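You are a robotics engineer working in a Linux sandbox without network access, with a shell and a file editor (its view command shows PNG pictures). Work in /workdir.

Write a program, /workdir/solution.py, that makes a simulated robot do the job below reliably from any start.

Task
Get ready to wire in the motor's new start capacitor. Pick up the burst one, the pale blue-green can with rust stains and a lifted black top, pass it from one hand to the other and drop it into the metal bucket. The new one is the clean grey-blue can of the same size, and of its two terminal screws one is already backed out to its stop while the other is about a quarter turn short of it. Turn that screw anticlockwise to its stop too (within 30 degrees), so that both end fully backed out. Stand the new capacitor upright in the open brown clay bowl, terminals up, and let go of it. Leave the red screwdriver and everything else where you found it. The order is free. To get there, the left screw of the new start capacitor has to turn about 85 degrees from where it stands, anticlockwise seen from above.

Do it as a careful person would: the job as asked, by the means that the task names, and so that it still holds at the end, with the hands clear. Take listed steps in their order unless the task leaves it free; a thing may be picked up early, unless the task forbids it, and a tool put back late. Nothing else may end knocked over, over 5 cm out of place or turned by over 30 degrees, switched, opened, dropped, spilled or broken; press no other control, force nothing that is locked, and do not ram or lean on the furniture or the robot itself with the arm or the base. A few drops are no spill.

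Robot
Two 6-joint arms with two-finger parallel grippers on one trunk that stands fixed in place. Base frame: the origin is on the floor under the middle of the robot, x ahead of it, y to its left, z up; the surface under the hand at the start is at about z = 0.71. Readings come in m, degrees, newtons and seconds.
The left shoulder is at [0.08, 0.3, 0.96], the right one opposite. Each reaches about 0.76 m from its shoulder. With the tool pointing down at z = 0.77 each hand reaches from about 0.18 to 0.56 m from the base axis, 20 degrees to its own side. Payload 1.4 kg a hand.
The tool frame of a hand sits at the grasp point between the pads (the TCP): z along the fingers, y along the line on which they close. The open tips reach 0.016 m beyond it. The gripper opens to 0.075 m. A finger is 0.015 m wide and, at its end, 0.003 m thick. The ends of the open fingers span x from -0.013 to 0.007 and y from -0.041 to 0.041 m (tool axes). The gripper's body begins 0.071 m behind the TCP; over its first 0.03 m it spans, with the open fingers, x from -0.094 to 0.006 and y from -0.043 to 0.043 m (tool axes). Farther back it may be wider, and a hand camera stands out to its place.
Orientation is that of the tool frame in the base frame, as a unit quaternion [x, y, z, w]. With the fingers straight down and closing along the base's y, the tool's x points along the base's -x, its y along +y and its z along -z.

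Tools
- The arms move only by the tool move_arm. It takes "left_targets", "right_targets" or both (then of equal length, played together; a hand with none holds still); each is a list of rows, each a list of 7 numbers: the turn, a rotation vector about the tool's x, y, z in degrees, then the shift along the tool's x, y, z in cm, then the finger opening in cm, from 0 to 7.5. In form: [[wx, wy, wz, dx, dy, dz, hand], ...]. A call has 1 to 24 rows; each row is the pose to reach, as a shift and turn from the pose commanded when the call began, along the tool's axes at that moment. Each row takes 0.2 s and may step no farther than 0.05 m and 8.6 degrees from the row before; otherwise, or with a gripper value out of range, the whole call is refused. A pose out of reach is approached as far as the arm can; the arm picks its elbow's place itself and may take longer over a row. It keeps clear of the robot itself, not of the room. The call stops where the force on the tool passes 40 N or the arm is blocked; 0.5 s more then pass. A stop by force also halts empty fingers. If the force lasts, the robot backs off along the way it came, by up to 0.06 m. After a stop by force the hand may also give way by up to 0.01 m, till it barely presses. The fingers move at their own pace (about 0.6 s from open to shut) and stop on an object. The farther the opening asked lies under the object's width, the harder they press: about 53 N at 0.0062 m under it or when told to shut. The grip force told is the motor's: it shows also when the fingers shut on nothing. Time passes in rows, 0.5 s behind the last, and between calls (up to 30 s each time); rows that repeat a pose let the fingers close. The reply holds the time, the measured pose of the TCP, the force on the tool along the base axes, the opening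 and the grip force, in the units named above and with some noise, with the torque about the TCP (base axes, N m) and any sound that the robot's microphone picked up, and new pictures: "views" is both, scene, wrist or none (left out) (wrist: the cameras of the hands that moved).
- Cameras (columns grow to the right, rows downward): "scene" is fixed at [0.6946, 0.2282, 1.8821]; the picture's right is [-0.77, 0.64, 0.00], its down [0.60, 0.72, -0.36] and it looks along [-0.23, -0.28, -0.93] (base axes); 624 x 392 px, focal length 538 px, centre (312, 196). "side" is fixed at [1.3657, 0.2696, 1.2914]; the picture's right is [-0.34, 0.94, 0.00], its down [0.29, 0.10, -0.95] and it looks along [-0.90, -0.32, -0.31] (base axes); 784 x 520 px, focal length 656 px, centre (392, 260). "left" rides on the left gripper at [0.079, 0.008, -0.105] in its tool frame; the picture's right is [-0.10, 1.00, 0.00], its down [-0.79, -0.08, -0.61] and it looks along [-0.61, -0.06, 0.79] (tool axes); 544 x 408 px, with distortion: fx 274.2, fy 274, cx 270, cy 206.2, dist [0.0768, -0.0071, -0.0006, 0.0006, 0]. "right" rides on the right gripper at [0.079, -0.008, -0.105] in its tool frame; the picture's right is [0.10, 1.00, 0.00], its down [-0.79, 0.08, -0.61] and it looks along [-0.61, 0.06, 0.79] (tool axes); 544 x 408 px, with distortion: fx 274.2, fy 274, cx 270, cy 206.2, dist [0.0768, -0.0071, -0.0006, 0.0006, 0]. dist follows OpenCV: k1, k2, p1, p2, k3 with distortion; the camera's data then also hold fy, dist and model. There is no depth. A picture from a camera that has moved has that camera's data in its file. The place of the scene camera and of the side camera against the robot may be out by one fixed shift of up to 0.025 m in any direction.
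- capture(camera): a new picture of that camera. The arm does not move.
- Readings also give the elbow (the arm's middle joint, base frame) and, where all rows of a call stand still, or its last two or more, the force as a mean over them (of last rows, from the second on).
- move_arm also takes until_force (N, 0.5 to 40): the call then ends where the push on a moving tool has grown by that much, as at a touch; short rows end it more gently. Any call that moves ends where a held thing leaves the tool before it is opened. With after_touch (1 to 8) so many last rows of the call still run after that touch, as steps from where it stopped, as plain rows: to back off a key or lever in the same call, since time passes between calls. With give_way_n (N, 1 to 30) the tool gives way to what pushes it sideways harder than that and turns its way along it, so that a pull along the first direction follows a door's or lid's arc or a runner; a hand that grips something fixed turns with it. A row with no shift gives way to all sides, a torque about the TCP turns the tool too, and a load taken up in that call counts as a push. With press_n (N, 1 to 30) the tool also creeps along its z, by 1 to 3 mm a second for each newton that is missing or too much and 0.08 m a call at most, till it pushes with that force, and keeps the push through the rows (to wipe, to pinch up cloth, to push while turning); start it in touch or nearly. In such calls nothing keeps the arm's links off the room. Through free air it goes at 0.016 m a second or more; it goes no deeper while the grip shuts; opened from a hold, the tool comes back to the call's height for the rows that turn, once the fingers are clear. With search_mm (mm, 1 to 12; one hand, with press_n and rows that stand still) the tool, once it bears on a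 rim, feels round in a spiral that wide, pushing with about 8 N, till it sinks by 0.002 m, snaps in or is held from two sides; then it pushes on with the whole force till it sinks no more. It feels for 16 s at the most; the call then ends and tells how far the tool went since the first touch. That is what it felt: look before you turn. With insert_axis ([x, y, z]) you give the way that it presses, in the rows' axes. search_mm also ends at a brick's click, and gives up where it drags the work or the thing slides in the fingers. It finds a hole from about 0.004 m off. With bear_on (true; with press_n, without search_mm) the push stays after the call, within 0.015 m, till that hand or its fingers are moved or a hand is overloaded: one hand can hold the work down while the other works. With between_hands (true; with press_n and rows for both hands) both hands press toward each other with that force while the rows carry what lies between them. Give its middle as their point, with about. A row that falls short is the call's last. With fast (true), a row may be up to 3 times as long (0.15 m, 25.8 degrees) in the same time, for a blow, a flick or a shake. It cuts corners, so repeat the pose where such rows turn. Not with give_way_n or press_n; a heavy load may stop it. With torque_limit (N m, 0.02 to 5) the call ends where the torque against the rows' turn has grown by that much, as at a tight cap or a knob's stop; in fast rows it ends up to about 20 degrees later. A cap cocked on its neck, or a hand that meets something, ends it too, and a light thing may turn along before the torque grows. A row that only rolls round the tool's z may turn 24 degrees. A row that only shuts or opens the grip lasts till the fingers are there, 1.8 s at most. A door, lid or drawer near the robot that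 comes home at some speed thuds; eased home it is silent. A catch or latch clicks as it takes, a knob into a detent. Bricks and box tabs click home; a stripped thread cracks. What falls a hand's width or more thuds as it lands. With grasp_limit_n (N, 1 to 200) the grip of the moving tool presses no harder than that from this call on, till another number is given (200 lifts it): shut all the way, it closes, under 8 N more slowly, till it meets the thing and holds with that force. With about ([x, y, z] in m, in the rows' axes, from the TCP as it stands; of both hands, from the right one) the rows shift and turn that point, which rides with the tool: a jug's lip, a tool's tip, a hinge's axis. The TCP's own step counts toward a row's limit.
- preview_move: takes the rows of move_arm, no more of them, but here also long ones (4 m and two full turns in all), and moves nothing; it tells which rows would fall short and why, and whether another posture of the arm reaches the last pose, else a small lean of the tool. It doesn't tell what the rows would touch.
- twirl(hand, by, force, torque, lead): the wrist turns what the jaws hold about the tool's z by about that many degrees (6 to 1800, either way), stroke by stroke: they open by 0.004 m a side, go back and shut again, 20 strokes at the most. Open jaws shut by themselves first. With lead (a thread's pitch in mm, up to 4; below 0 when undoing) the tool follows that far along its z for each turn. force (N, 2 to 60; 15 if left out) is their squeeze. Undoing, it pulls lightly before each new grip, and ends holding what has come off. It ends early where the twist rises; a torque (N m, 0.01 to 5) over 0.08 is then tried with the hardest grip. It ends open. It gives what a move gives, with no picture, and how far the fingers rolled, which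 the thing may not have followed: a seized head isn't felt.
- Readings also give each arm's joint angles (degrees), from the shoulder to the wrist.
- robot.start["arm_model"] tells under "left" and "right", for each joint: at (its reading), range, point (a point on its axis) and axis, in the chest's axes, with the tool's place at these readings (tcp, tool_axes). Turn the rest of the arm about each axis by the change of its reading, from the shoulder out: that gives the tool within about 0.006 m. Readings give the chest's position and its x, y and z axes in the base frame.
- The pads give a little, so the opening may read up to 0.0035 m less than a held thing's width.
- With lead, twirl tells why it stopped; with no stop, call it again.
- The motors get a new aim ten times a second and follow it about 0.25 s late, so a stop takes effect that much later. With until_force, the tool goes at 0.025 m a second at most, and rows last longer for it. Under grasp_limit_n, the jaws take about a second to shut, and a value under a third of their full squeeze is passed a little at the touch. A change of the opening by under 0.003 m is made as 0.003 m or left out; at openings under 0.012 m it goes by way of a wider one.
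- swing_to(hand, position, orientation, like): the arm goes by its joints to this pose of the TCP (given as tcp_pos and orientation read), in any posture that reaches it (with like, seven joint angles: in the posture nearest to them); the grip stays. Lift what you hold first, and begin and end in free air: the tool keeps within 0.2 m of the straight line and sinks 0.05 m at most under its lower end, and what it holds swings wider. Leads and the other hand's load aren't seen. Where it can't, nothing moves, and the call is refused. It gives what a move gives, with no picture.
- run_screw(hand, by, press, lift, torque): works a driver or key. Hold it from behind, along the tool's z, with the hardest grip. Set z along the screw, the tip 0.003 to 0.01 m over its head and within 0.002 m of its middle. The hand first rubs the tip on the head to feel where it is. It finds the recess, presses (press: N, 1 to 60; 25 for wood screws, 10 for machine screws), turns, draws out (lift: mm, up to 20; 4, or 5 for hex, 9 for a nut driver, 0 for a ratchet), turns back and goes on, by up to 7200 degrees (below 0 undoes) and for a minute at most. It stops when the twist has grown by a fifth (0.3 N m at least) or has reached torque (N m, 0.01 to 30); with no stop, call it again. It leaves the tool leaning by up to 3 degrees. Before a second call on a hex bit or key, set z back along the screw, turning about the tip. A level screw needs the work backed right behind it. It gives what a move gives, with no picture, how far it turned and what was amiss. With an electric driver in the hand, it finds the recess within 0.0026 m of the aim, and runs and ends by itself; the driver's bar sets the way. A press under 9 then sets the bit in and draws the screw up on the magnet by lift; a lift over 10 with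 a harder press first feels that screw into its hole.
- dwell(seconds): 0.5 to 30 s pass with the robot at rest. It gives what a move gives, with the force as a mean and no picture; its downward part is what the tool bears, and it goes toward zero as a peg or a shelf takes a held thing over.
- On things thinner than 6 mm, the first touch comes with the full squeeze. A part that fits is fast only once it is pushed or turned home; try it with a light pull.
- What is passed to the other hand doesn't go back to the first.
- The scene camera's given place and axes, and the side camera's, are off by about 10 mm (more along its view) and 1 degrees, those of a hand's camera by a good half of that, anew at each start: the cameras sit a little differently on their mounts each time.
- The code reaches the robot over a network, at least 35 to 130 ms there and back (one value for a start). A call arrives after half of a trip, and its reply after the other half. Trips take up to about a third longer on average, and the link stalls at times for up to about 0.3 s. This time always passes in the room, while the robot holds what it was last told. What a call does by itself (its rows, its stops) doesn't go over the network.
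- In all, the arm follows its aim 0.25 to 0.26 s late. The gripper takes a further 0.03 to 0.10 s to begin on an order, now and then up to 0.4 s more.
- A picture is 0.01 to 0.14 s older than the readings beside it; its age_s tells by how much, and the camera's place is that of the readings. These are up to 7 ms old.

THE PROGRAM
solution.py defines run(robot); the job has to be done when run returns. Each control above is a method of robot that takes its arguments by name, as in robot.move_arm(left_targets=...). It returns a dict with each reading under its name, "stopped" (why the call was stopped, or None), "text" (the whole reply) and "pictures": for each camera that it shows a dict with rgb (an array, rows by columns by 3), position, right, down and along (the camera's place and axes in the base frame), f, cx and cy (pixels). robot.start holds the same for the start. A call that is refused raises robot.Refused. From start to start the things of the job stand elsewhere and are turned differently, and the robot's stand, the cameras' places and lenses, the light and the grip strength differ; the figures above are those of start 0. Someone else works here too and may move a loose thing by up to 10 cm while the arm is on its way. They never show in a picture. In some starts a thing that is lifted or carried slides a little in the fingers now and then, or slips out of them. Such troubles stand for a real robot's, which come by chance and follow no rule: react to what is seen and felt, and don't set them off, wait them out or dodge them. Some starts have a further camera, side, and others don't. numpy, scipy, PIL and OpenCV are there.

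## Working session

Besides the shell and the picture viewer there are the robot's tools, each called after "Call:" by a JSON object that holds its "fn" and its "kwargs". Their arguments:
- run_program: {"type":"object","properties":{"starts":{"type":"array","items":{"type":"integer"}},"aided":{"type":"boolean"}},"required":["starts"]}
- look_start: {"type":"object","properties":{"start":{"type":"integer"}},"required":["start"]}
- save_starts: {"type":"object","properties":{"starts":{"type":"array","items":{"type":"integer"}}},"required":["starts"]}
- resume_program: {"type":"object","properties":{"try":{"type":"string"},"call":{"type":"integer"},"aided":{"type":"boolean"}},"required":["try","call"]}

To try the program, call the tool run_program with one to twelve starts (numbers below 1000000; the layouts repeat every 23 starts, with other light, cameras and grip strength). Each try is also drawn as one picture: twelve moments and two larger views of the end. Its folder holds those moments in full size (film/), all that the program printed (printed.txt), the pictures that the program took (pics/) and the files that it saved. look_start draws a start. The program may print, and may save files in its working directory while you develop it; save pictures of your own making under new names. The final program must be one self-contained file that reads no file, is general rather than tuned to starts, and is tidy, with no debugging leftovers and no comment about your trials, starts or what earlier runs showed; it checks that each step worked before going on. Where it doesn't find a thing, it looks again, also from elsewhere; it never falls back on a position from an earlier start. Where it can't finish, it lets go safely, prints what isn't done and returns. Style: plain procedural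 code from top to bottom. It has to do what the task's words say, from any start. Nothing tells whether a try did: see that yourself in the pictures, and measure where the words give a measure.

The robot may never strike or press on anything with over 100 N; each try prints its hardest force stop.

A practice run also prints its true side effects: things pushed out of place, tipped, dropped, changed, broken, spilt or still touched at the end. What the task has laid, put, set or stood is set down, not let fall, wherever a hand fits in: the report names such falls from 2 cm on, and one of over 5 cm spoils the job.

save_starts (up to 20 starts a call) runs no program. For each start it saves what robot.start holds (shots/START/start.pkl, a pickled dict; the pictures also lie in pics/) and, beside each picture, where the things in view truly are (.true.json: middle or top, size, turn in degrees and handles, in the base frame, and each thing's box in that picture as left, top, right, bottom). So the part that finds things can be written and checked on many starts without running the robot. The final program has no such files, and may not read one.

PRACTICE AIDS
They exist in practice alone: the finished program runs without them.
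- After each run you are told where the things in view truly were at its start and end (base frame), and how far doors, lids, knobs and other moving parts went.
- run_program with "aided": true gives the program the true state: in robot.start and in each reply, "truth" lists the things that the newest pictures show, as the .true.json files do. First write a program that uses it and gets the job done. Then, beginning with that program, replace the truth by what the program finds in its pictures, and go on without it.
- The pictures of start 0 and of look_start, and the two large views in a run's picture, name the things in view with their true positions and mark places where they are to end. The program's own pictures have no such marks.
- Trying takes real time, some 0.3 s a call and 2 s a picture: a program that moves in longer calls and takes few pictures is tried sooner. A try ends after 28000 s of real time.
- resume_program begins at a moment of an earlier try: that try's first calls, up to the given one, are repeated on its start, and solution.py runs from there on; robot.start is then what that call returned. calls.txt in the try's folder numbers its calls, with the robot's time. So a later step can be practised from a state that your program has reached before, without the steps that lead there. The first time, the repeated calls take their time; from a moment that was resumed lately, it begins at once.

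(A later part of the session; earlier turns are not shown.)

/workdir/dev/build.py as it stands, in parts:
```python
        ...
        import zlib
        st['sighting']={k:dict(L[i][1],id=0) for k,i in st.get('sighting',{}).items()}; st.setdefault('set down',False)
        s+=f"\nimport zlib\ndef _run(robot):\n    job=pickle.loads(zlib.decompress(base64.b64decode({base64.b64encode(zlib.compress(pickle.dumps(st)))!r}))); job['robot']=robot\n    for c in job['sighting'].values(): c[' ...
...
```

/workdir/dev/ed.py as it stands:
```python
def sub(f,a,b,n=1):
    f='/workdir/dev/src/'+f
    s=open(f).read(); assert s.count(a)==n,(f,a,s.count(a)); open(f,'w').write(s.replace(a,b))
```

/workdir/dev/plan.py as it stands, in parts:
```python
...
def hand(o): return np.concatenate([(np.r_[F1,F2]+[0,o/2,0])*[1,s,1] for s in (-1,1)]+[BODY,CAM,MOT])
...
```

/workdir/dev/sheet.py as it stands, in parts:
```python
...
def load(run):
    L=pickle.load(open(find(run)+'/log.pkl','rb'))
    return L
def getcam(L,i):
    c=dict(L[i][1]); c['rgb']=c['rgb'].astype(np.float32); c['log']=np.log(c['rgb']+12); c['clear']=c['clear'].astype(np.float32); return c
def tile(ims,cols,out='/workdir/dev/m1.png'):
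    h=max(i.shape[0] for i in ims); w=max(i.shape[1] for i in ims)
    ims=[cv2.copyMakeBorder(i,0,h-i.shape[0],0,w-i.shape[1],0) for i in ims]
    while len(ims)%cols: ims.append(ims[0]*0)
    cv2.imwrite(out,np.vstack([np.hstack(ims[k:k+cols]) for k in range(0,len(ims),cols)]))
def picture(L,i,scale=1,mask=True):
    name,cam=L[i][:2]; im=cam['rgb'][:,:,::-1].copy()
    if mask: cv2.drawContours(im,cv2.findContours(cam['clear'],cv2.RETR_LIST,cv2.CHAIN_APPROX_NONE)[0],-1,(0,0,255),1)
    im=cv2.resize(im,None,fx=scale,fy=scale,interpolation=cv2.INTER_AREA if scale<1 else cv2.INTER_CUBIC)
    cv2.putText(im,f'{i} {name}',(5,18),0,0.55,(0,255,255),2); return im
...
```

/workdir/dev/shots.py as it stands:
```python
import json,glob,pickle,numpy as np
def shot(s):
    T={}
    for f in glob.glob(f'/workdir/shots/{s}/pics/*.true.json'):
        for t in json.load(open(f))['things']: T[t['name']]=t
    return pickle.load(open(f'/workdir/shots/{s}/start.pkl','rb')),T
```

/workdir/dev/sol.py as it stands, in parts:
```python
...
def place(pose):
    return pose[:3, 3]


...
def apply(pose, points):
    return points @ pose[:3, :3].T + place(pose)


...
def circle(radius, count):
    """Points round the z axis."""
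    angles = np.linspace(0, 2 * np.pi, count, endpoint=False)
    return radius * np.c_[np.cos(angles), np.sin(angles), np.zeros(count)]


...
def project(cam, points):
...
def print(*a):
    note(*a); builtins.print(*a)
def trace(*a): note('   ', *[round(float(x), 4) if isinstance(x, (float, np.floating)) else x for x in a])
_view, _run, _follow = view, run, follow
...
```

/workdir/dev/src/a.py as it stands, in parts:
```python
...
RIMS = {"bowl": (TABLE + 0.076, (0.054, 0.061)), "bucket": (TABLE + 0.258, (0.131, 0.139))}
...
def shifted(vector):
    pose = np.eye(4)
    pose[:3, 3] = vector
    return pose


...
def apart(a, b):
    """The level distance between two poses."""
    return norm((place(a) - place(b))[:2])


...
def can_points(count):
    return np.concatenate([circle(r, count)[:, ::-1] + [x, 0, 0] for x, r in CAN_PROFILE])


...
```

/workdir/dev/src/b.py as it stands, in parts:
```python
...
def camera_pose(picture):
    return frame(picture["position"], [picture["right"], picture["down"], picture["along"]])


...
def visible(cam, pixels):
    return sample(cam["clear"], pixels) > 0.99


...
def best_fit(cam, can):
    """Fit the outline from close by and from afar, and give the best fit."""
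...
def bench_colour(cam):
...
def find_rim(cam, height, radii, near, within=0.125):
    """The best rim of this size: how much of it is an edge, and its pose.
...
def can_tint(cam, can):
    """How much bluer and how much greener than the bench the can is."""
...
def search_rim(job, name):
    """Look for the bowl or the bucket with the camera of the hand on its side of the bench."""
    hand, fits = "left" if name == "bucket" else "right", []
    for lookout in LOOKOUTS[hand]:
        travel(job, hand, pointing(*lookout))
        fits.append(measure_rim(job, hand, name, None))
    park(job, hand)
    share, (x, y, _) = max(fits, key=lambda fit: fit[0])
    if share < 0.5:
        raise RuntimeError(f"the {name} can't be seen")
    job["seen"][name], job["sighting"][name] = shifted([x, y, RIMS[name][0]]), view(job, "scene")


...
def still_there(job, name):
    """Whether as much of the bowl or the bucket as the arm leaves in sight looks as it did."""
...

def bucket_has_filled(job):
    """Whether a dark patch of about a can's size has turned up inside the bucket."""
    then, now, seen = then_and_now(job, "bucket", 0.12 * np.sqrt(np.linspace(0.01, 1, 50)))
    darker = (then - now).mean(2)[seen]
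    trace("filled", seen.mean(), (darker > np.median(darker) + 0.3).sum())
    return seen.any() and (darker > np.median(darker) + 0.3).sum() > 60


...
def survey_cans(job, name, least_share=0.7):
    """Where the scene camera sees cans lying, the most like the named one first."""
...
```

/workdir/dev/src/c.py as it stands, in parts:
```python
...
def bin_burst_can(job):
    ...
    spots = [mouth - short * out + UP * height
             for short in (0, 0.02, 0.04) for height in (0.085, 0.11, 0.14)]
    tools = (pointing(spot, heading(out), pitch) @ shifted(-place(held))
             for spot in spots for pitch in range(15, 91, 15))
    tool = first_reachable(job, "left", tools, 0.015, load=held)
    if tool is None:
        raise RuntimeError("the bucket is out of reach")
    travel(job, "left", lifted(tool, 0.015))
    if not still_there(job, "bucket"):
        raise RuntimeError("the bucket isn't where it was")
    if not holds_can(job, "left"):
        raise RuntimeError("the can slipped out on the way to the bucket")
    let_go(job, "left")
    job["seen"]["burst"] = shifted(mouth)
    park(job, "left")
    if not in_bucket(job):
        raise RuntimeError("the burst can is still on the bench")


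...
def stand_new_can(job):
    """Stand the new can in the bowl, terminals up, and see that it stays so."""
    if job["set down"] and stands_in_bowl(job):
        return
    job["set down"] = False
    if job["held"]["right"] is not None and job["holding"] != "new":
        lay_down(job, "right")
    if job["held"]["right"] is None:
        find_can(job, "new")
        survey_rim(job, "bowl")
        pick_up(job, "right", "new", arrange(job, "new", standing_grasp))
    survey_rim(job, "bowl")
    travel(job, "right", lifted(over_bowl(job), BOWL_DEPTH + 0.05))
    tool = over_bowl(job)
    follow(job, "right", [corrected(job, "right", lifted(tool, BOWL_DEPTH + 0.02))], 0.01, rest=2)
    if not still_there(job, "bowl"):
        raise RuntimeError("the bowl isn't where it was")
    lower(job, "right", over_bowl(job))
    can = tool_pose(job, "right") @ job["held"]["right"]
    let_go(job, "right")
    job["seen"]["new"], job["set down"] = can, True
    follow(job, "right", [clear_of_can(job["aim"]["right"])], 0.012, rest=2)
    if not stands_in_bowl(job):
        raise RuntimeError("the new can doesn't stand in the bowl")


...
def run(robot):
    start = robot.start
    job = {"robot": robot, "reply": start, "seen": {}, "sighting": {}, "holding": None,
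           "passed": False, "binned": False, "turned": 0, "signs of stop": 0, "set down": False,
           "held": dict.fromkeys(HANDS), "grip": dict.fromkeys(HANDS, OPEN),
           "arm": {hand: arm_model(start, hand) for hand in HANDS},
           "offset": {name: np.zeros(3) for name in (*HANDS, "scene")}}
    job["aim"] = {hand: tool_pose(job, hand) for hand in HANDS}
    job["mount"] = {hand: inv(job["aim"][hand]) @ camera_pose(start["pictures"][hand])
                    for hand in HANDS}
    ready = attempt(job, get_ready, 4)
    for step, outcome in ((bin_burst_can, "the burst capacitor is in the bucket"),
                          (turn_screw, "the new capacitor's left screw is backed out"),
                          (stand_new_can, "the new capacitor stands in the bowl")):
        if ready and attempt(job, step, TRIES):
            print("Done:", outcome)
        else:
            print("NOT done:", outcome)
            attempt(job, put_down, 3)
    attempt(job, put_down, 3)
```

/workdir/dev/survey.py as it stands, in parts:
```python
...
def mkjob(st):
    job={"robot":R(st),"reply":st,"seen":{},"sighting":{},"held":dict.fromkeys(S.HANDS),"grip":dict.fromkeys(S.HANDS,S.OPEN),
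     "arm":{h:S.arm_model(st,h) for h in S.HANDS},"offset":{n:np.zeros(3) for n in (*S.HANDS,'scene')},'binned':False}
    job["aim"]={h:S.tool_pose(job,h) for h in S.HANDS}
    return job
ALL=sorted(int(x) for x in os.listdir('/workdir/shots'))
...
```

Call:
{"fn": "run_program", "kwargs": {"starts": [141,143,1006,1002], "aided": true}}

```text
start 141: the program ran to its end; ended at 25 s after 15 calls; force stops 0; side effects: none; picture: runs/032_start141/film.png
truly, at the start (base frame, m): burst start capacitor middle [0.511, -0.24, 0.735], turned -90.0 degrees; metal bucket middle [0.46, 0.212, 0.84], turned -154.0 degrees; new start capacitor middle [0.529, -0.1, 0.735], turned -90.0 degrees; clay bowl middle [0.732, -0.254, 0.748], turned -147.0 degrees; metal bucket handle middle [0.419, 0.295, 0.945], turned to 93.0 degrees (shut 93.0, open -93.0); red screwdriver middle [0.502, -0.447, 0.723], turned -90.0 degrees
truly, at the end (base frame, m): burst start capacitor middle [0.511, -0.24, 0.735], turned -90.0 degrees; metal bucket middle [0.46, 0.212, 0.84], turned -154.0 degrees; new start capacitor middle [0.529, -0.1, 0.735], turned -90.0 degrees; clay bowl middle [0.732, -0.254, 0.748], turned -147.0 degrees; metal bucket handle middle [0.419, 0.295, 0.945], turned to 93.0 degrees (shut 93.0, open -93.0); red screwdriver middle [0.502, -0.447, 0.723], turned -90.0 degrees
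truly, parts that move: metal bucket handle turns from 93 (shut) to -93 (open) degrees: 93 at the start, 93 to 93 on the way, 93 at the end; blue reset button slides from 0 (shut) to 6 (open) mm: -0 at the start, -0 to -0 on the way, -0 at the end; green start button slides from 0 (shut) to 6 (open) mm: -0 at the start, -0 to -0 on the way, -0 at the end
bucket (np.float64(0.3875), array([0.477 , 0.2242, 0.9423]))
bucket (np.float64(0.5679012345679012), array([0.469 , 0.2148, 0.9683]))
bowl (np.float64(0.8166666666666667), array([ 0.7416, -0.2559,  0.7787]))
bowl (np.float64(0.8), array([ 0.7382, -0.2531,  0.7786]))

start 143: the program ran to its end; ended at 25 s after 15 calls; force stops 0; side effects: none; picture: runs/032_start143/film.png
truly, at the start (base frame, m): burst start capacitor middle [0.511, -0.24, 0.735], turned -90.0 degrees; metal bucket middle [0.702, 0.129, 0.84], turned 161.0 degrees; new start capacitor middle [0.529, -0.1, 0.735], turned -90.0 degrees; clay bowl middle [0.726, -0.142, 0.748], turned 19.0 degrees; red screwdriver middle [0.502, -0.447, 0.723], turned -90.0 degrees; metal bucket handle middle [0.732, 0.217, 0.945], turned to 93.0 degrees (shut 93.0, open -93.0)
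truly, at the end (base frame, m): burst start capacitor middle [0.511, -0.24, 0.735], turned -90.0 degrees; metal bucket middle [0.702, 0.129, 0.84], turned 161.0 degrees; new start capacitor middle [0.529, -0.1, 0.735], turned -90.0 degrees; clay bowl middle [0.726, -0.142, 0.748], turned 19.0 degrees; red screwdriver middle [0.502, -0.447, 0.723], turned -90.0 degrees
truly, parts that move: metal bucket handle turns from 93 (shut) to -93 (open) degrees: 93 at the start, 93 to 93 on the way, 93 at the end; left screw of the new start capacitor turns from 0 (shut) to 1200 (open) degrees: 1110 at the start, 1110 to 1110 on the way, 1110 at the end; blue reset button slides from 0 (shut) to 6 (open) mm: -0 at the start, -0 to -0 on the way, -0 at the end
bucket (np.float64(0.575), array([0.7049, 0.121 , 0.9724]))
bucket (np.float64(0.6074766355140186), array([0.6952, 0.1208, 0.9804]))
bowl (np.float64(0.775), array([ 0.7308, -0.1611,  0.7915]))
bowl (np.float64(0.6083333333333333), array([ 0.7275, -0.1548,  0.7934]))

start 1006: the program ran to its end; ended at 25 s after 15 calls; force stops 0; side effects: none; picture: runs/032_start1006/film.png
truly, at the start (base frame, m): burst start capacitor middle [0.561, -0.24, 0.735], turned -90.0 degrees; metal bucket middle [0.612, 0.209, 0.84], turned -41.0 degrees; new start capacitor middle [0.579, -0.1, 0.735], turned -90.0 degrees; clay bowl middle [0.818, -0.227, 0.748], turned 56.0 degrees; red screwdriver middle [0.552, -0.447, 0.723], turned -90.0 degrees; metal bucket handle middle [0.551, 0.139, 0.945], turned to 93.0 degrees (shut 93.0, open -93.0)
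truly, at the end (base frame, m): burst start capacitor middle [0.561, -0.24, 0.735], turned -90.0 degrees; metal bucket middle [0.612, 0.209, 0.84], turned -41.0 degrees; new start capacitor middle [0.579, -0.1, 0.735], turned -90.0 degrees; clay bowl middle [0.818, -0.227, 0.748], turned 56.0 degrees; red screwdriver middle [0.552, -0.447, 0.723], turned -90.0 degrees; metal bucket handle middle [0.551, 0.139, 0.945], turned to 93.0 degrees (shut 93.0, open -93.0)
truly, parts that move: metal bucket handle turns from 93 (shut) to -93 (open) degrees: 93 at the start, 93 to 93 on the way, 93 at the end; left screw of the new start capacitor turns from 0 (shut) to 1200 (open) degrees: 1110 at the start, 1110 to 1110 on the way, 1110 at the end; right screw of the new start capacitor turns from 0 (shut) to 1200 (open) degrees: 1200 at the start, 1200 to 1200 on the way, 1200 at the end
bucket (np.float64(0.575), array([0.6069, 0.2199, 0.9899]))
bucket (np.float64(0.509090909090909), array([0.6281, 0.2143, 0.9695]))
bowl (np.float64(0.65), array([ 0.8241, -0.2189,  0.7702]))
bowl (np.float64(0.8833333333333333), array([ 0.8015, -0.2168,  0.7997]))

start 1002: the program ran to its end; ended at 25 s after 15 calls; force stops 0; side effects: none; picture: runs/032_start1002/film.png
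truly, at the start (base frame, m): burst start capacitor middle [0.511, -0.14, 0.735], turned -90.0 degrees; metal bucket middle [0.549, 0.393, 0.84], turned -132.0 degrees; new start capacitor middle [0.529, 0.0, 0.735], turned -90.0 degrees; clay bowl middle [0.725, 0.023, 0.748], turned -135.0 degrees; red screwdriver middle [0.502, -0.347, 0.723], turned -90.0 degrees; metal bucket handle middle [0.48, 0.455, 0.945], turned to 93.0 degrees (shut 93.0, open -93.0); left screw of the burst start capacitor middle [0.567, -0.13, 0.736], turned to 300.0 degrees (shut 0.0, open 1200.0); right screw of the new start capacitor middle [0.583, -0.009, 0.737], turned to 1200.0 degrees (shut 0.0, open 1200.0)
truly, at the end (base frame, m): burst start capacitor middle [0.511, -0.14, 0.735], turned -90.0 degrees; metal bucket middle [0.549, 0.393, 0.84], turned -132.0 degrees; new start capacitor middle [0.529, 0.0, 0.735], turned -90.0 degrees; clay bowl middle [0.725, 0.023, 0.748], turned -135.0 degrees; metal bucket handle middle [0.48, 0.455, 0.945], turned to 93.0 degrees (shut 93.0, open -93.0); red screwdriver middle [0.502, -0.347, 0.723], turned -90.0 degrees
truly, parts that move: metal bucket handle turns from 93 (shut) to -93 (open) degrees: 93 at the start, 93 to 93 on the way, 93 at the end; left screw of the burst start capacitor turns from 0 (shut) to 1200 (open) degrees: 300 at the start, 300 to 300 on the way, 300 at the end; right screw of the new start capacitor turns from 0 (shut) to 1200 (open) degrees: 1200 at the start, 1200 to 1200 on the way, 1200 at the end; left screw of the new start capacitor turns from 0 (shut) to 1200 (open) degrees: 1110 at the start, 1110 to 1110 on the way, 1110 at the end
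bucket (np.float64(0.48333333333333334), array([0.547 , 0.3935, 0.9695]))
bucket (np.float64(0.45), array([0.5722, 0.3992, 0.9341]))
bowl (np.float64(0.5), array([0.757 , 0.0516, 0.7692]))
bowl (np.float64(0.475), array([0.7515, 0.042 , 0.7687]))
```

```bash
cd /workdir/dev; python3 - <<'E'
from ed import sub
sub('b.py','''    if share < 0.5:
        raise RuntimeError(f"the {name} can't be seen")''','''    if share < 0.42:
        raise RuntimeError(f"the {name} can't be seen")''')
E
cat > blind2.py <<'E'

def sight_rim(job, name, near):
    return False
E
cd ..; python3 dev/build.py dev/blind2.py
```

```text
1625 lines
```

Call:
{"fn": "run_program", "kwargs": {"starts": [2023,141], "aided": true}}

```text
start 2023: the program ran to its end; ended at 322 s after 194 calls; force stops 0; side effects: none; picture: runs/033_start2023/film.png
truly, at the start (base frame, m): burst start capacitor middle [0.561, -0.19, 0.735], turned -90.0 degrees; metal bucket middle [0.569, 0.337, 0.84], turned -28.0 degrees; new start capacitor middle [0.579, -0.05, 0.735], turned -90.0 degrees; clay bowl middle [0.785, -0.061, 0.748], turned 27.0 degrees; red screwdriver middle [0.552, -0.397, 0.723], turned -90.0 degrees; metal bucket handle middle [0.525, 0.256, 0.945], turned to 93.0 degrees (shut 93.0, open -93.0)
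truly, at the end (base frame, m): burst start capacitor middle [0.599, 0.367, 0.739], turned -103.0 degrees; metal bucket middle [0.573, 0.337, 0.84], turned -29.0 degrees; new start capacitor middle [0.782, -0.057, 0.776], turned -71.0 degrees; clay bowl middle [0.785, -0.061, 0.748], turned 27.0 degrees; red screwdriver middle [0.552, -0.397, 0.723], turned -90.0 degrees; metal bucket handle middle [0.528, 0.256, 0.945], turned to 93.0 degrees (shut 93.0, open -93.0)
truly, parts that move: metal bucket handle turns from 93 (shut) to -93 (open) degrees: 93 at the start, 93 to 93 on the way, 93 at the end; left screw of the new start capacitor turns from 0 (shut) to 1200 (open) degrees: 1110 at the start, 1110 to 1200 on the way, 1200 at the end; right screw of the new start capacitor turns from 0 (shut) to 1200 (open) degrees: 1200 at the start, 1200 to 1200 on the way, 1200 at the end
bin_burst_can: the can isn't where it was
Done: the burst capacitor is in the bucket
Done: the new capacitor's left screw is backed out
Done: the new capacitor stands in the bowl

start 141: the program ran to its end; ended at 410 s after 273 calls; force stops 0; side effects: none; picture: runs/033_start141/film.png
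truly, at the start (base frame, m): burst start capacitor middle [0.511, -0.24, 0.735], turned -90.0 degrees; metal bucket middle [0.46, 0.212, 0.84], turned -154.0 degrees; new start capacitor middle [0.529, -0.1, 0.735], turned -90.0 degrees; clay bowl middle [0.732, -0.254, 0.748], turned -147.0 degrees; metal bucket handle middle [0.419, 0.295, 0.945], turned to 93.0 degrees (shut 93.0, open -93.0); red screwdriver middle [0.502, -0.447, 0.723], turned -90.0 degrees
truly, at the end (base frame, m): burst start capacitor middle [0.505, 0.215, 0.775], turned -136.0 degrees; metal bucket middle [0.461, 0.212, 0.84], turned -154.0 degrees; new start capacitor middle [0.396, -0.188, 0.735], turned -74.0 degrees; clay bowl middle [0.732, -0.254, 0.748], turned -147.0 degrees; metal bucket handle middle [0.42, 0.295, 0.945], turned to 93.0 degrees (shut 93.0, open -93.0); red screwdriver middle [0.502, -0.447, 0.723], turned -90.0 degrees; right screw of the new start capacitor middle [0.45, -0.182, 0.737], turned to 1200.0 degrees (shut 0.0, open 1200.0)
truly, parts that move: metal bucket handle turns from 93 (shut) to -93 (open) degrees: 93 at the start, 93 to 93 on the way, 93 at the end; blue reset button slides from 0 (shut) to 6 (open) mm: -0 at the start, -0 to -0 on the way, -0 at the end; green start button slides from 0 (shut) to 6 (open) mm: -0 at the start, -0 to -0 on the way, -0 at the end; right screw of the new start capacitor turns from 0 (shut) to 1200 (open) degrees: 1200 at the start, 1200 to 1200 on the way, 1200 at the end; left screw of the new start capacitor turns from 0 (shut) to 1200 (open) degrees: 1110 at the start, 1109.8 to 1200 on the way, 1200 at the end; red stop button slides from 0 (shut) to 6 (open) mm: -0 at the start, -0 to -0 on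 the way, -0 at the end
Done: the burst capacitor is in the bucket
Done: the new capacitor's left screw is backed out
stand_new_can: the can isn't where it was
stand_new_can: the bowl isn't where it was
stand_new_can: the bowl isn't where it was
stand_new_can: the bowl isn't where it was
stand_new_can: the bowl isn't where it was
stand_new_can: the bowl isn't where it was
stand_new_can: the bowl isn't where it was
stand_new_can: the bowl isn't where it was
stand_new_can: the bowl isn't where it was
stand_new_can: the bowl isn't where it was
NOT done: the new capacitor stands in the bowl
```

```bash
cd /workdir; grep -n -B1 "still bowl" runs/033_start141/trace.txt | grep -v "^--" | paste - - | cut -c1-120 | head -14; echo; grep -h "still bowl" runs/02[02]*/trace.txt runs/019*/trace.txt | sort -k4 -n | head -12; grep -h "still bucket" runs/02[02]*/trace.txt runs/019*/trace.txt | sort -k4 -n | head -4
```

```text
32-  view 9 scene (call 26)	33:    still bowl 1.0 0.9968
37-  view 11 scene (call 28)	38:    still bowl 1.0 0.9968
241-  view 51 scene (call 153)	242:    still bowl 1.0 0.9961
264-  view 55 scene (call 168)	265:    still bowl 1.0 0.9967
283-  view 59 scene (call 182)	284:    still bowl 1.0 0.9967
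293-  view 62 scene (call 187)	294:    still bowl 0.4783 0.5891
301-  view 64 scene (call 191)	302:    still bowl 1.0 0.9965
311-  view 67 scene (call 196)	312:    still bowl 0.4925 0.5936
319-  view 69 scene (call 200)	320:    still bowl 1.0 0.9964
329-  view 72 scene (call 205)	330:    still bowl 0.4892 0.5794
337-  view 74 scene (call 209)	338:    still bowl 1.0 0.9961
347-  view 77 scene (call 214)	348:    still bowl 0.4892 0.583
355-  view 79 scene (call 218)	356:    still bowl 1.0 0.9965
365-  view 82 scene (call 223)	366:    still bowl 0.4925 0.5883

    still bowl 0.4842 0.8333
    still bowl 0.4933 0.8412
    still bowl 0.455 0.8443
    still bowl 0.5842 0.8509
    still bowl 0.6033 0.9014
    still bowl 0.3908 0.9027
    still bowl 0.5675 0.9039
    still bowl 0.595 0.9047
    still bowl 0.5725 0.9087
    still bowl 0.42 0.9184
    still bowl 0.61 0.9351
    still bowl 0.3883 0.9436
    still bucket 0.7242 0.9136
    still bucket 0.5106 0.914
    still bucket 0.8205 0.9153
    still bucket 0.597 0.9403
```

```bash
cd /workdir/dev; cat > t19.py <<'E'
import sol as S, numpy as np, cv2
from sheet import *
L=load('033_start141')
st=L[62][2]; i0=st['sighting']['bowl']; print(i0, S.place(st['seen']['bowl']))
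ims=[]
for i in (i0,62):
    cam=getcam(L,i0); im=picture(L,i,5); 
    c=((S.project(cam,S.place(st['seen']['bowl']))+.5)*5).astype(int)
    for r in (0.044,0.066):
        for p in S.project(cam,S.apply(st['seen']['bowl'],S.circle(r,40))): cv2.circle(im,tuple(((p+.5)*5).astype(int)),1,(0,255,0),-1)
    ims.append(im[c[1]-220:c[1]+220,c[0]-260:c[0]+260])
tile(ims,2)
E
python3 t19.py
```

```text
7 [ 0.7312 -0.2555  0.786 ]
```

View /workdir/dev/m1.png

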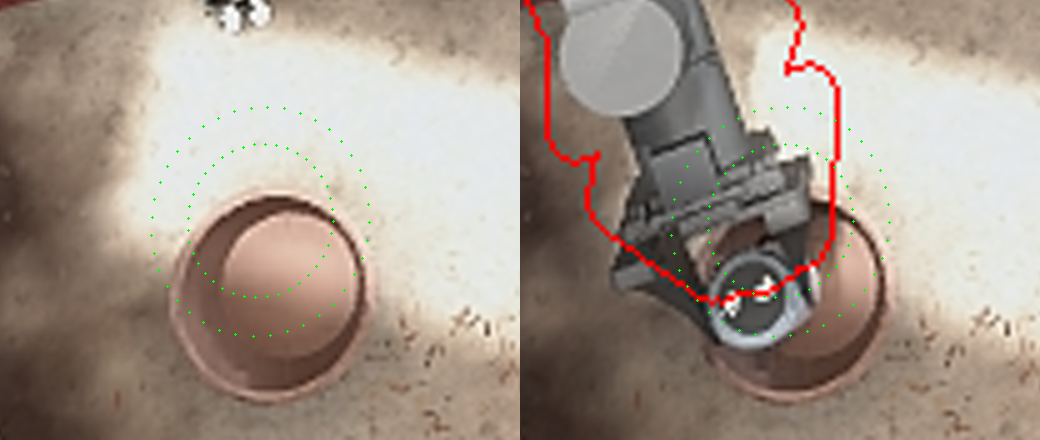

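```bash
cd /workdir/dev; python3 - <<'E'
from ed import sub
sub('b.py','''def bucket_has_filled(job):''','''def check_unmoved(job, name):
    """Raise if the bowl or the bucket looks moved, unless a second look has found it here."""
    doubted = job["doubted"].get(name)
    if (doubted is None or apart(doubted, job["seen"][name]) > 0.005) and not still_there(job, name):
        job["doubted"][name] = job["seen"][name]
        raise RuntimeError(f"the {name} isn't where it was")


def bucket_has_filled(job):''')
sub('c.py','''    if not still_there(job, "bucket"):
        raise RuntimeError("the bucket isn't where it was")
''','''    check_unmoved(job, "bucket")
''')
sub('c.py','''    if not still_there(job, "bowl"):
        raise RuntimeError("the bowl isn't where it was")
''','''    check_unmoved(job, "bowl")
''')
sub('c.py','''"seen": {}, "sighting": {}, "holding": None,
           "passed": False, "binned": False, "turned": 0, "signs of stop": 0, "set down": False,
''','''"seen": {}, "sighting": {}, "doubted": {},
           "holding": None, "passed": False, "binned": False,
           "turned": 0, "signs of stop": 0, "set down": False,
''')
E
sed -i "s/st.setdefault('set down',False)/st.setdefault('set down',False); st.setdefault('doubted',{})/" build.py
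cat > stats.py <<'E'
import glob,re,sys,numpy as np
np.set_printoptions(precision=3,suppress=True,linewidth=200)
F=[f for p in sys.argv[1:] for f in glob.glob(f'/workdir/runs/{p}*/trace.txt')]
num=lambda s:[float(x) for x in re.findall(r'-?\d+\.?\d*(?:e-?\d+)?',s)]
D={}
for f in F:
    for l in open(f):
        w=l.split()
        if not l.startswith('    ') or not w: continue
        n=num(l); run=f.split('/')[3]
        def add(k,v): D.setdefault(k,[]).append((v,run))
        if w[0]=='calibrate' and len(n)>=12: add('cal resid',max(map(abs,n[4:]))); add('cal size',np.linalg.norm(n[:3]))
        if w[0]=='identify': add(f'green {w[1]} {w[4]}',n[1]); add('blue',n[0])
        if w[0]=='taking': add('taking',n[-1])
        if w[0]=='pinch': add('pinch',n[0]*1000)
        if w[0]=='bowl' and w[1]!='centre': add('bowl share',n[-1])
        if w[0]=='top': add('top',n[0])
        if w[0]=='filled': add('filled',n[1])
        if w[0]=='slot': add('slot',n[0]); add('slot depth',n[1]); add('turned',n[2])
        if w[0]=='label' and w[1] not in('unlike','few'): add('label like',n[0]); add('label miss',n[2])
        if w[0]=='sight': add('sight '+w[1],n[0])
        if w[0]=='track': add('track',n[0])
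        if w[0]=='outline': add('outline',n[-1])
for k,v in D.items():
    v.sort(); a=np.array([x for x,_ in v]); print(f'{k:18}',len(a),a[:6],'...',round(np.median(a),3),'...',a[-6:],v[0][1][-9:],v[-1][1][-9:])
E
python3 stats.py 019 020 022
```

```text
sight bucket       152 [0.528 0.53  0.53  0.534 0.539 0.542] ... 0.635 ... [0.723 0.724 0.726 0.73  0.73  0.733] _start101 _start147
cal resid          62 [0.067 0.073 0.077 0.108 0.113 0.114] ... 0.238 ... [0.411 0.447 0.448 0.451 0.458 0.606] 9_start68 _start133
cal size           62 [1.03  1.306 2.56  2.576 3.074 3.265] ... 7.525 ... [12.142 12.225 12.962 15.493 15.783 15.9  ] _start128 _start149
sight bowl         204 [0.484 0.506 0.507 0.51  0.51  0.51 ] ... 0.621 ... [0.731 0.732 0.732 0.734 0.749 0.776] _start104 _start154
bowl share         32 [0.392 0.542 0.558 0.558 0.583 0.633] ... 0.846 ... [0.883 0.9   0.9   0.917 0.917 0.933] 9_start63 _start147
outline            870 [0.603 0.603 0.604 0.604 0.606 0.608] ... 0.983 ... [1. 1. 1. 1. 1. 1.] 9_start63 _start160
label like         1308 [0.55  0.551 0.551 0.552 0.553 0.553] ... 0.896 ... [0.962 0.963 0.964 0.968 0.968 0.968] 9_start63 _start146
label miss         1308 [0.038 0.038 0.039 0.039 0.041 0.042] ... 0.069 ... [0.481 0.504 0.508 0.511 0.57  0.697] 9_start62 _start122
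green burst False  262 [-0.014 -0.013 -0.012 -0.011 -0.011 -0.01 ] ... 0.033 ... [0.399 0.399 0.401 0.402 0.402 0.406] _start101 _start104
blue               870 [0. 0. 0. 0. 0. 0.] ... 0.32 ... [0.392 0.394 0.395 0.396 0.397 0.398] _start104 _start129
taking             90 [0.624 0.67  0.674 0.725 0.745 0.75 ] ... 0.939 ... [0.979 0.979 0.988 0.99  1.    1.   ] 9_start68 _start121
green burst True   227 [-0.003 -0.001 -0.001 -0.001 -0.001 -0.001] ... 0.007 ... [0.017 0.017 0.017 0.017 0.019 0.04 ] _start101 _start103
green new True     301 [-0.009 -0.006 -0.006 -0.005 -0.005 -0.004] ... 0.006 ... [0.019 0.019 0.021 0.022 0.022 0.024] _start101 _start128
pinch              51 [5.5 5.5 5.5 5.5 5.6 5.6] ... 5.7 ... [ 5.9  5.9  5.9  5.9 12.8 12.9] _start142 _start115
slot               32 [-20. -10.  -5.  -5.  -5.  -5.] ... 5.0 ... [10. 15. 20. 20. 25. 25.] _start103 _start147
slot depth         32 [0.035 0.082 0.09  0.103 0.107 0.118] ... 0.179 ... [0.294 0.313 0.322 0.338 0.439 0.546] _start133 9_start62
turned             32 [92.738 96.033 96.14  96.141 96.298 96.435] ... 97.7 ... [ 98.372  98.382  98.673  98.749 101.958 103.691] 9_start62 _start135
green new False    80 [-0.03  -0.015 -0.01  -0.003 -0.002 -0.002] ... 0.006 ... [0.022 0.171 0.237 0.255 0.26  0.263] 9_start62 _start134
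filled             23 [ 92. 176. 209. 246. 263. 303.] ... 345.0 ... [465. 483. 491. 507. 512. 524.] _start128 _start130
top                23 [0.475 0.53  0.641 0.654 0.656 0.686] ... 0.727 ... [0.763 0.767 0.776 0.786 0.786 0.803] _start160 _start136
track              85 [0.    0.    0.142 0.325 0.883 0.891] ... 0.978 ... [1. 1. 1. 1. 1. 1.] _start141 _start160
```

```bash
cd /workdir; grep -B3 -A3 "identify burst 0.[0-9]* 0.0[34][0-9]* True" runs/019_start103/trace.txt | cut -c1-160 | head -20; for f in runs/0{19,20,22,33}*/trace.txt; do grep -B4 "found burst" $f | grep "identify" | awk -v f=$f '{print $4, $3, f}' | head -1; done | sort -n | sed -n '1,6p;$p'; echo; for f in runs/0{20,22,33}*/trace.txt; do grep -B2 "identify burst .* 0.0[3-6][0-9]* False" $f | grep "label" | grep -v "unlike\|few"; done | sort -k4 -n | head -5
```

```text
  view 12 right (call 31)
    outline burst [ 0.496 -0.24   0.735] [ 0.5021 -0.239   0.7387] 0.95
    label 0.5677 13 0.1947
    identify burst 0.2917 0.0401 True
    outline burst [ 0.496 -0.24   0.735] [ 0.5022 -0.2389  0.7386] 0.95
    label 0.5684 14 0.4684
    identify burst 0.2918 0.0403 False
0.0318 0.2858 runs/022_start149/trace.txt
0.0319 0.2582 runs/020_start122/trace.txt
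0.0324 0.2675 runs/019_start104/trace.txt
0.0339 0.2444 runs/019_start101/trace.txt
0.0341 0.3146 runs/020_start128/trace.txt
0.0344 0.2925 runs/020_start129/trace.txt
0.0603 0.3032 runs/019_start68/trace.txt

    label 0.5508 13 0.2356
    label 0.5695 13 0.2421
    label 0.5559 15 0.2487
    label 0.554 13 0.2508
    label 0.5713 15 0.2858
```

```bash
cd /workdir; python3 dev/build.py >/dev/null; cd dev; cat > t20.py <<'E'
from survey import *
rows=[];bad=[];hand=[]
for s in ALL:
    st,T=shot(s); job=mkjob(st); cam=S._view(job,'scene')
    b=S.find_rim(cam,*S.RIMS['bowl'],None)[1]; job['offset']['scene']=np.r_[np.array(T['clay bowl']['centre'][:2])-S.place(b)[:2],0]
    job['seen']['bucket']=S.find_rim(S._view(job,'scene'),*S.RIMS['bucket'],None)[1]
    cans=S.survey_cans(job,'burst'); cam=S._view(job,'scene'); r=[s]
    for k in ('burst start capacitor','new start capacitor'):
        c=S.shifted(T[k]['centre'])@S.shifted([-0.01,0,0]); vis=S.visible(cam,S.project(cam,S.apply(c,S.can_points(8)))[None]).mean()
        r+=[vis,*S.can_tint(cam,c)]
    d=[S.apart(c,S.shifted(T[k]['centre'])) for c,k in zip(cans,('burst start capacitor','new start capacitor'))]
    if (len(cans)!=2 or max(d)>0.035) and min(r[1],r[4])>0.95: bad.append((s,len(cans),np.round(d,3),np.round(r[1:],3)))
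    rows.append(r)
    job['mount']={h:np.linalg.inv(job['aim'][h])@S.camera_pose(st['pictures'][h]) for h in S.HANDS}
    cam=S._view(job,'right'); r=[s]
    for k in ('burst start capacitor','new start capacitor'):
        c,sh=S.best_fit(cam,S.shifted(T[k]['centre'])@S.shifted([-0.01,0,0]))
        r+=[sh,*S.can_tint(cam,c)]
    hand.append(r)
r=np.array(rows); h=np.array(hand); np.set_printoptions(precision=3,suppress=True,linewidth=200)
for nm,r,t in (('scene',r,0.9),('hand',h,0.7)):
    a=r[r[:,1]>t]; b=r[r[:,4]>t]
    print(nm,len(a),'burst green',np.sort(a[:,3])[:8],np.median(a[:,3]),a[np.argsort(a[:,3])[:4],0],'blue',np.sort(a[:,2])[:3]); print(nm,len(b),'new green',np.sort(b[:,6])[-8:],np.median(b[:,6]))
for b in bad: print(b)
E
python3 t20.py
```

```text
scene 124 burst green [0.008 0.013 0.016 0.021 0.021 0.023 0.024 0.024] 0.03860878944396973 [2037. 2031. 2025.   12.] blue [0.176 0.223 0.224]
scene 139 new green [0.014 0.015 0.015 0.016 0.017 0.018 0.018 0.018] 0.007080197334289551
hand 134 burst green [-0.017 -0.004  0.     0.008  0.016  0.016  0.018  0.019] 0.03437536954879761 [2071. 2023.   15.   12.] blue [0.    0.035 0.042]
hand 136 new green [0.006 0.006 0.006 0.007 0.007 0.008 0.008 0.01 ] -0.00024628639221191406
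(2, 4, array([0.016, 0.006]), array([1.   , 0.238, 0.029, 1.   , 0.274, 0.005]))
(4, 3, array([0.137, 0.46 ]), array([1.   , 0.241, 0.042, 1.   , 0.266, 0.005]))
(8, 4, array([0.007, 0.006]), array([1.   , 0.225, 0.035, 1.   , 0.293, 0.012]))
(13, 3, array([0.015, 0.009]), array([1.   , 0.259, 0.029, 1.   , 0.273, 0.007]))
(19, 3, array([0.007, 0.004]), array([1.   , 0.29 , 0.046, 1.   , 0.332, 0.017]))
(24, 3, array([0.009, 0.01 ]), array([1.   , 0.231, 0.025, 1.   , 0.25 , 0.003]))
(27, 3, array([0.019, 0.012]), array([1.   , 0.224, 0.053, 1.   , 0.262, 0.018]))
(32, 3, array([0.016, 0.005]), array([1.   , 0.226, 0.037, 1.   , 0.301, 0.018]))
(34, 3, array([0.011, 0.005]), array([1.   , 0.252, 0.047, 1.   , 0.276, 0.011]))
(35, 3, array([0.015, 0.009]), array([1.   , 0.273, 0.04 , 1.   , 0.299, 0.005]))
(37, 3, array([0.013, 0.011]), array([1.   , 0.241, 0.039, 1.   , 0.284, 0.008]))
(2016, 3, array([0.015, 0.005]), array([1.   , 0.274, 0.034, 1.   , 0.288, 0.006]))
(2022, 3, array([0.025, 0.016]), array([1.   , 0.273, 0.036, 1.   , 0.288, 0.002]))
(2032, 3, array([0.011, 0.005]), array([1.   , 0.257, 0.036, 1.   , 0.277, 0.004]))
(2037, 3, array([0.137, 0.144]), array([1.   , 0.246, 0.008, 1.   , 0.292, 0.01 ]))
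(2039, 3, array([0.015, 0.009]), array([1.   , 0.242, 0.033, 1.   , 0.282, 0.007]))
(2046, 3, array([0.013, 0.007]), array([1.   , 0.24 , 0.033, 1.   , 0.256, 0.01 ]))
(2049, 4, array([0.016, 0.01 ]), array([1.   , 0.254, 0.037, 1.   , 0.27 , 0.008]))
(2054, 3, array([0.019, 0.013]), array([1.   , 0.28 , 0.044, 1.   , 0.292, 0.007]))
(2071, 3, array([0.016, 0.005]), array([1.   , 0.265, 0.036, 1.   , 0.303, 0.008]))
(2072, 3, array([0.008, 0.006]), array([1.   , 0.266, 0.04 , 1.   , 0.283, 0.009]))
(2082, 3, array([0.015, 0.005]), array([1.   , 0.228, 0.023, 1.   , 0.264, 0.002]))
(2094, 4, array([0.007, 0.002]), array([1.   , 0.263, 0.038, 1.   , 0.3  , 0.009]))
```

```bash
cd /workdir/dev; cat > t21.py <<'E'
from survey import *
import cv2
from sheet import tile
ims=[]
for s in (2037,2031,2025,12,2071,2023,15,4):
    st,T=shot(s); job=mkjob(st); job['mount']={h:np.linalg.inv(job['aim'][h])@S.camera_pose(st['pictures'][h]) for h in S.HANDS}
    col=[]
    for n,z,w in (('scene',2.4,120),('right',1,120)):
        cam=S._view(job,n); mid=(np.array(T['burst start capacitor']['centre'])*0.7+0.3*np.array(T['new start capacitor']['centre']))
        im=cv2.resize(cam['rgb'].astype(np.uint8)[...,::-1],None,fx=z,fy=z,interpolation=cv2.INTER_CUBIC); c=(S.project(cam,mid)*z).astype(int)
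        im=np.pad(im,((400,400),(400,400),(0,0)))[c[1]+400-w:c[1]+400+w,c[0]+400-150:c[0]+400+150].copy()
        cv2.putText(im,f'{s} {n}',(5,18),0,0.55,(0,255,255),2); col.append(im)
    ims.append(np.vstack(col))
tile(ims,4)
E
python3 t21.py
```

```text
(no output)
```

View /workdir/dev/m1.png

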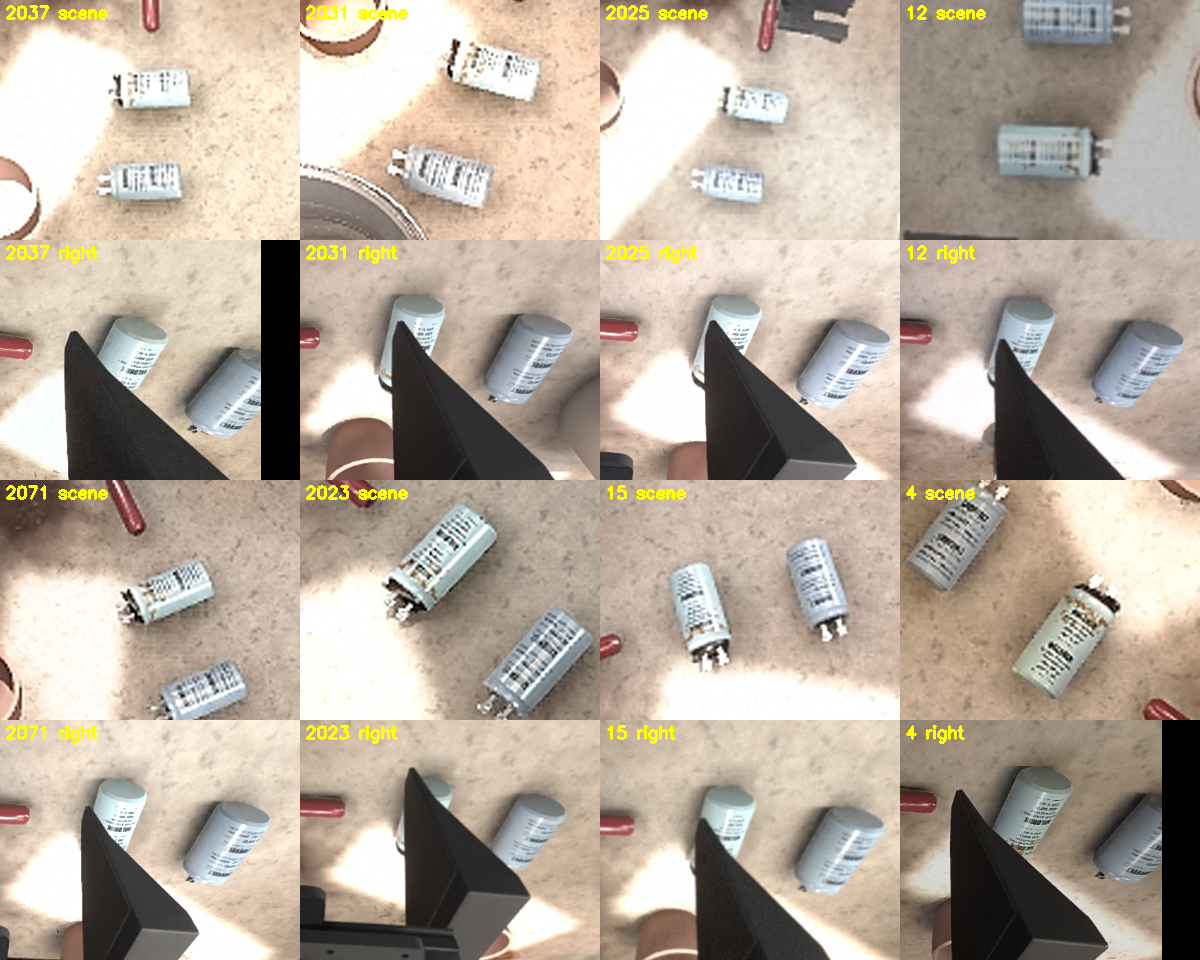

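```bash
cd /workdir/dev; cat > t22.py <<'E'
from survey import *
from sheet import load,getcam
import glob
rows=[]
for s in ALL:
    st,T=shot(s); job=mkjob(st); job['mount']={h:np.linalg.inv(job['aim'][h])@S.camera_pose(st['pictures'][h]) for h in S.HANDS}
    rows.append([s]+[x for n in ('scene','right') for x in np.exp(S.bench_colour(S._view(job,n)))-12])
r=np.array(rows); np.set_printoptions(precision=0,suppress=True,linewidth=200)
print('scene G',np.percentile(r[:,2],[0,5,50,95,100]),'right G',np.percentile(r[:,5],[0,5,50,95,100]))
print(r[np.argsort(-r[:,5])[:8]]); print(r[np.argsort(r[:,5])[:4]])
print(r[np.isin(r[:,0],(2037,2031,2025))])
# bench level in the look that found the burst can
import re
for d in sorted(glob.glob('/workdir/runs/022*')):
    t=open(d+'/trace.txt').read(); m=re.search(r'view (\d+) right[^\n]*\n(?:    [^\n]*\n)*?    identify burst (\S+) (\S+) False\n(?:    [^\n]*\n)*?    found burst',t)
    L=load(d.split('/')[-1]); st=getcam(L,int(m[1])); 
    print(d[-3:],np.exp(S.bench_colour(st))-12,m[2],m[3],end=' | ')
E
python3 t22.py
```

```text
scene G [136. 159. 178. 197. 217.] right G [140. 165. 187. 208. 214.]
[[2018.  228.  210.  189.  227.  214.  189.]
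 [2048.  213.  192.  174.  230.  212.  190.]
 [2025.  230.  217.  201.  229.  210.  196.]
 [2087.  191.  167.  146.  233.  209.  184.]
 [2071.  196.  177.  160.  226.  209.  190.]
 [  17.  217.  193.  171.  220.  209.  192.]
 [   1.  170.  157.  148.  224.  208.  196.]
 [2053.  190.  166.  146.  219.  208.  189.]]
[[   4.  193.  166.  142.  155.  140.  123.]
 [2099.  188.  174.  159.  155.  147.  136.]
 [2092.  186.  169.  149.  168.  151.  134.]
 [2051.  200.  184.  169.  170.  158.  146.]]
[[2025.  230.  217.  201.  229.  210.  196.]
 [2031.  231.  197.  171.  201.  185.  171.]
 [2037.  233.  210.  184.  221.  207.  188.]]
135 [195. 184. 170.] 0.2567 0.0394 | 138 [218. 195. 175.] 0.2685 0.0439 | 139 [206. 183. 157.] 0.3042 0.0368 | 141 [174. 157. 143.] 0.311 0.0488 | 142 [191. 181. 172.] 0.2934 0.0368 | 143 [210. 195. 176.] 0.2733 0.0378 | 146 [188. 179. 166.] 0.2894 0.0372 | 147 [197. 169. 150.] 0.3297 0.0356 | 149 [218. 201. 177.] 0.2858 0.0318 | 150 [179. 166. 156.] 0.2755 0.0377 | 154 [216. 201. 181.] 0.3032 0.038 | 160 [193. 176. 162.] 0.2751 0.0423 | 
```

```bash
cd /workdir; python3 dev/build.py
```

```text
1629 lines
```

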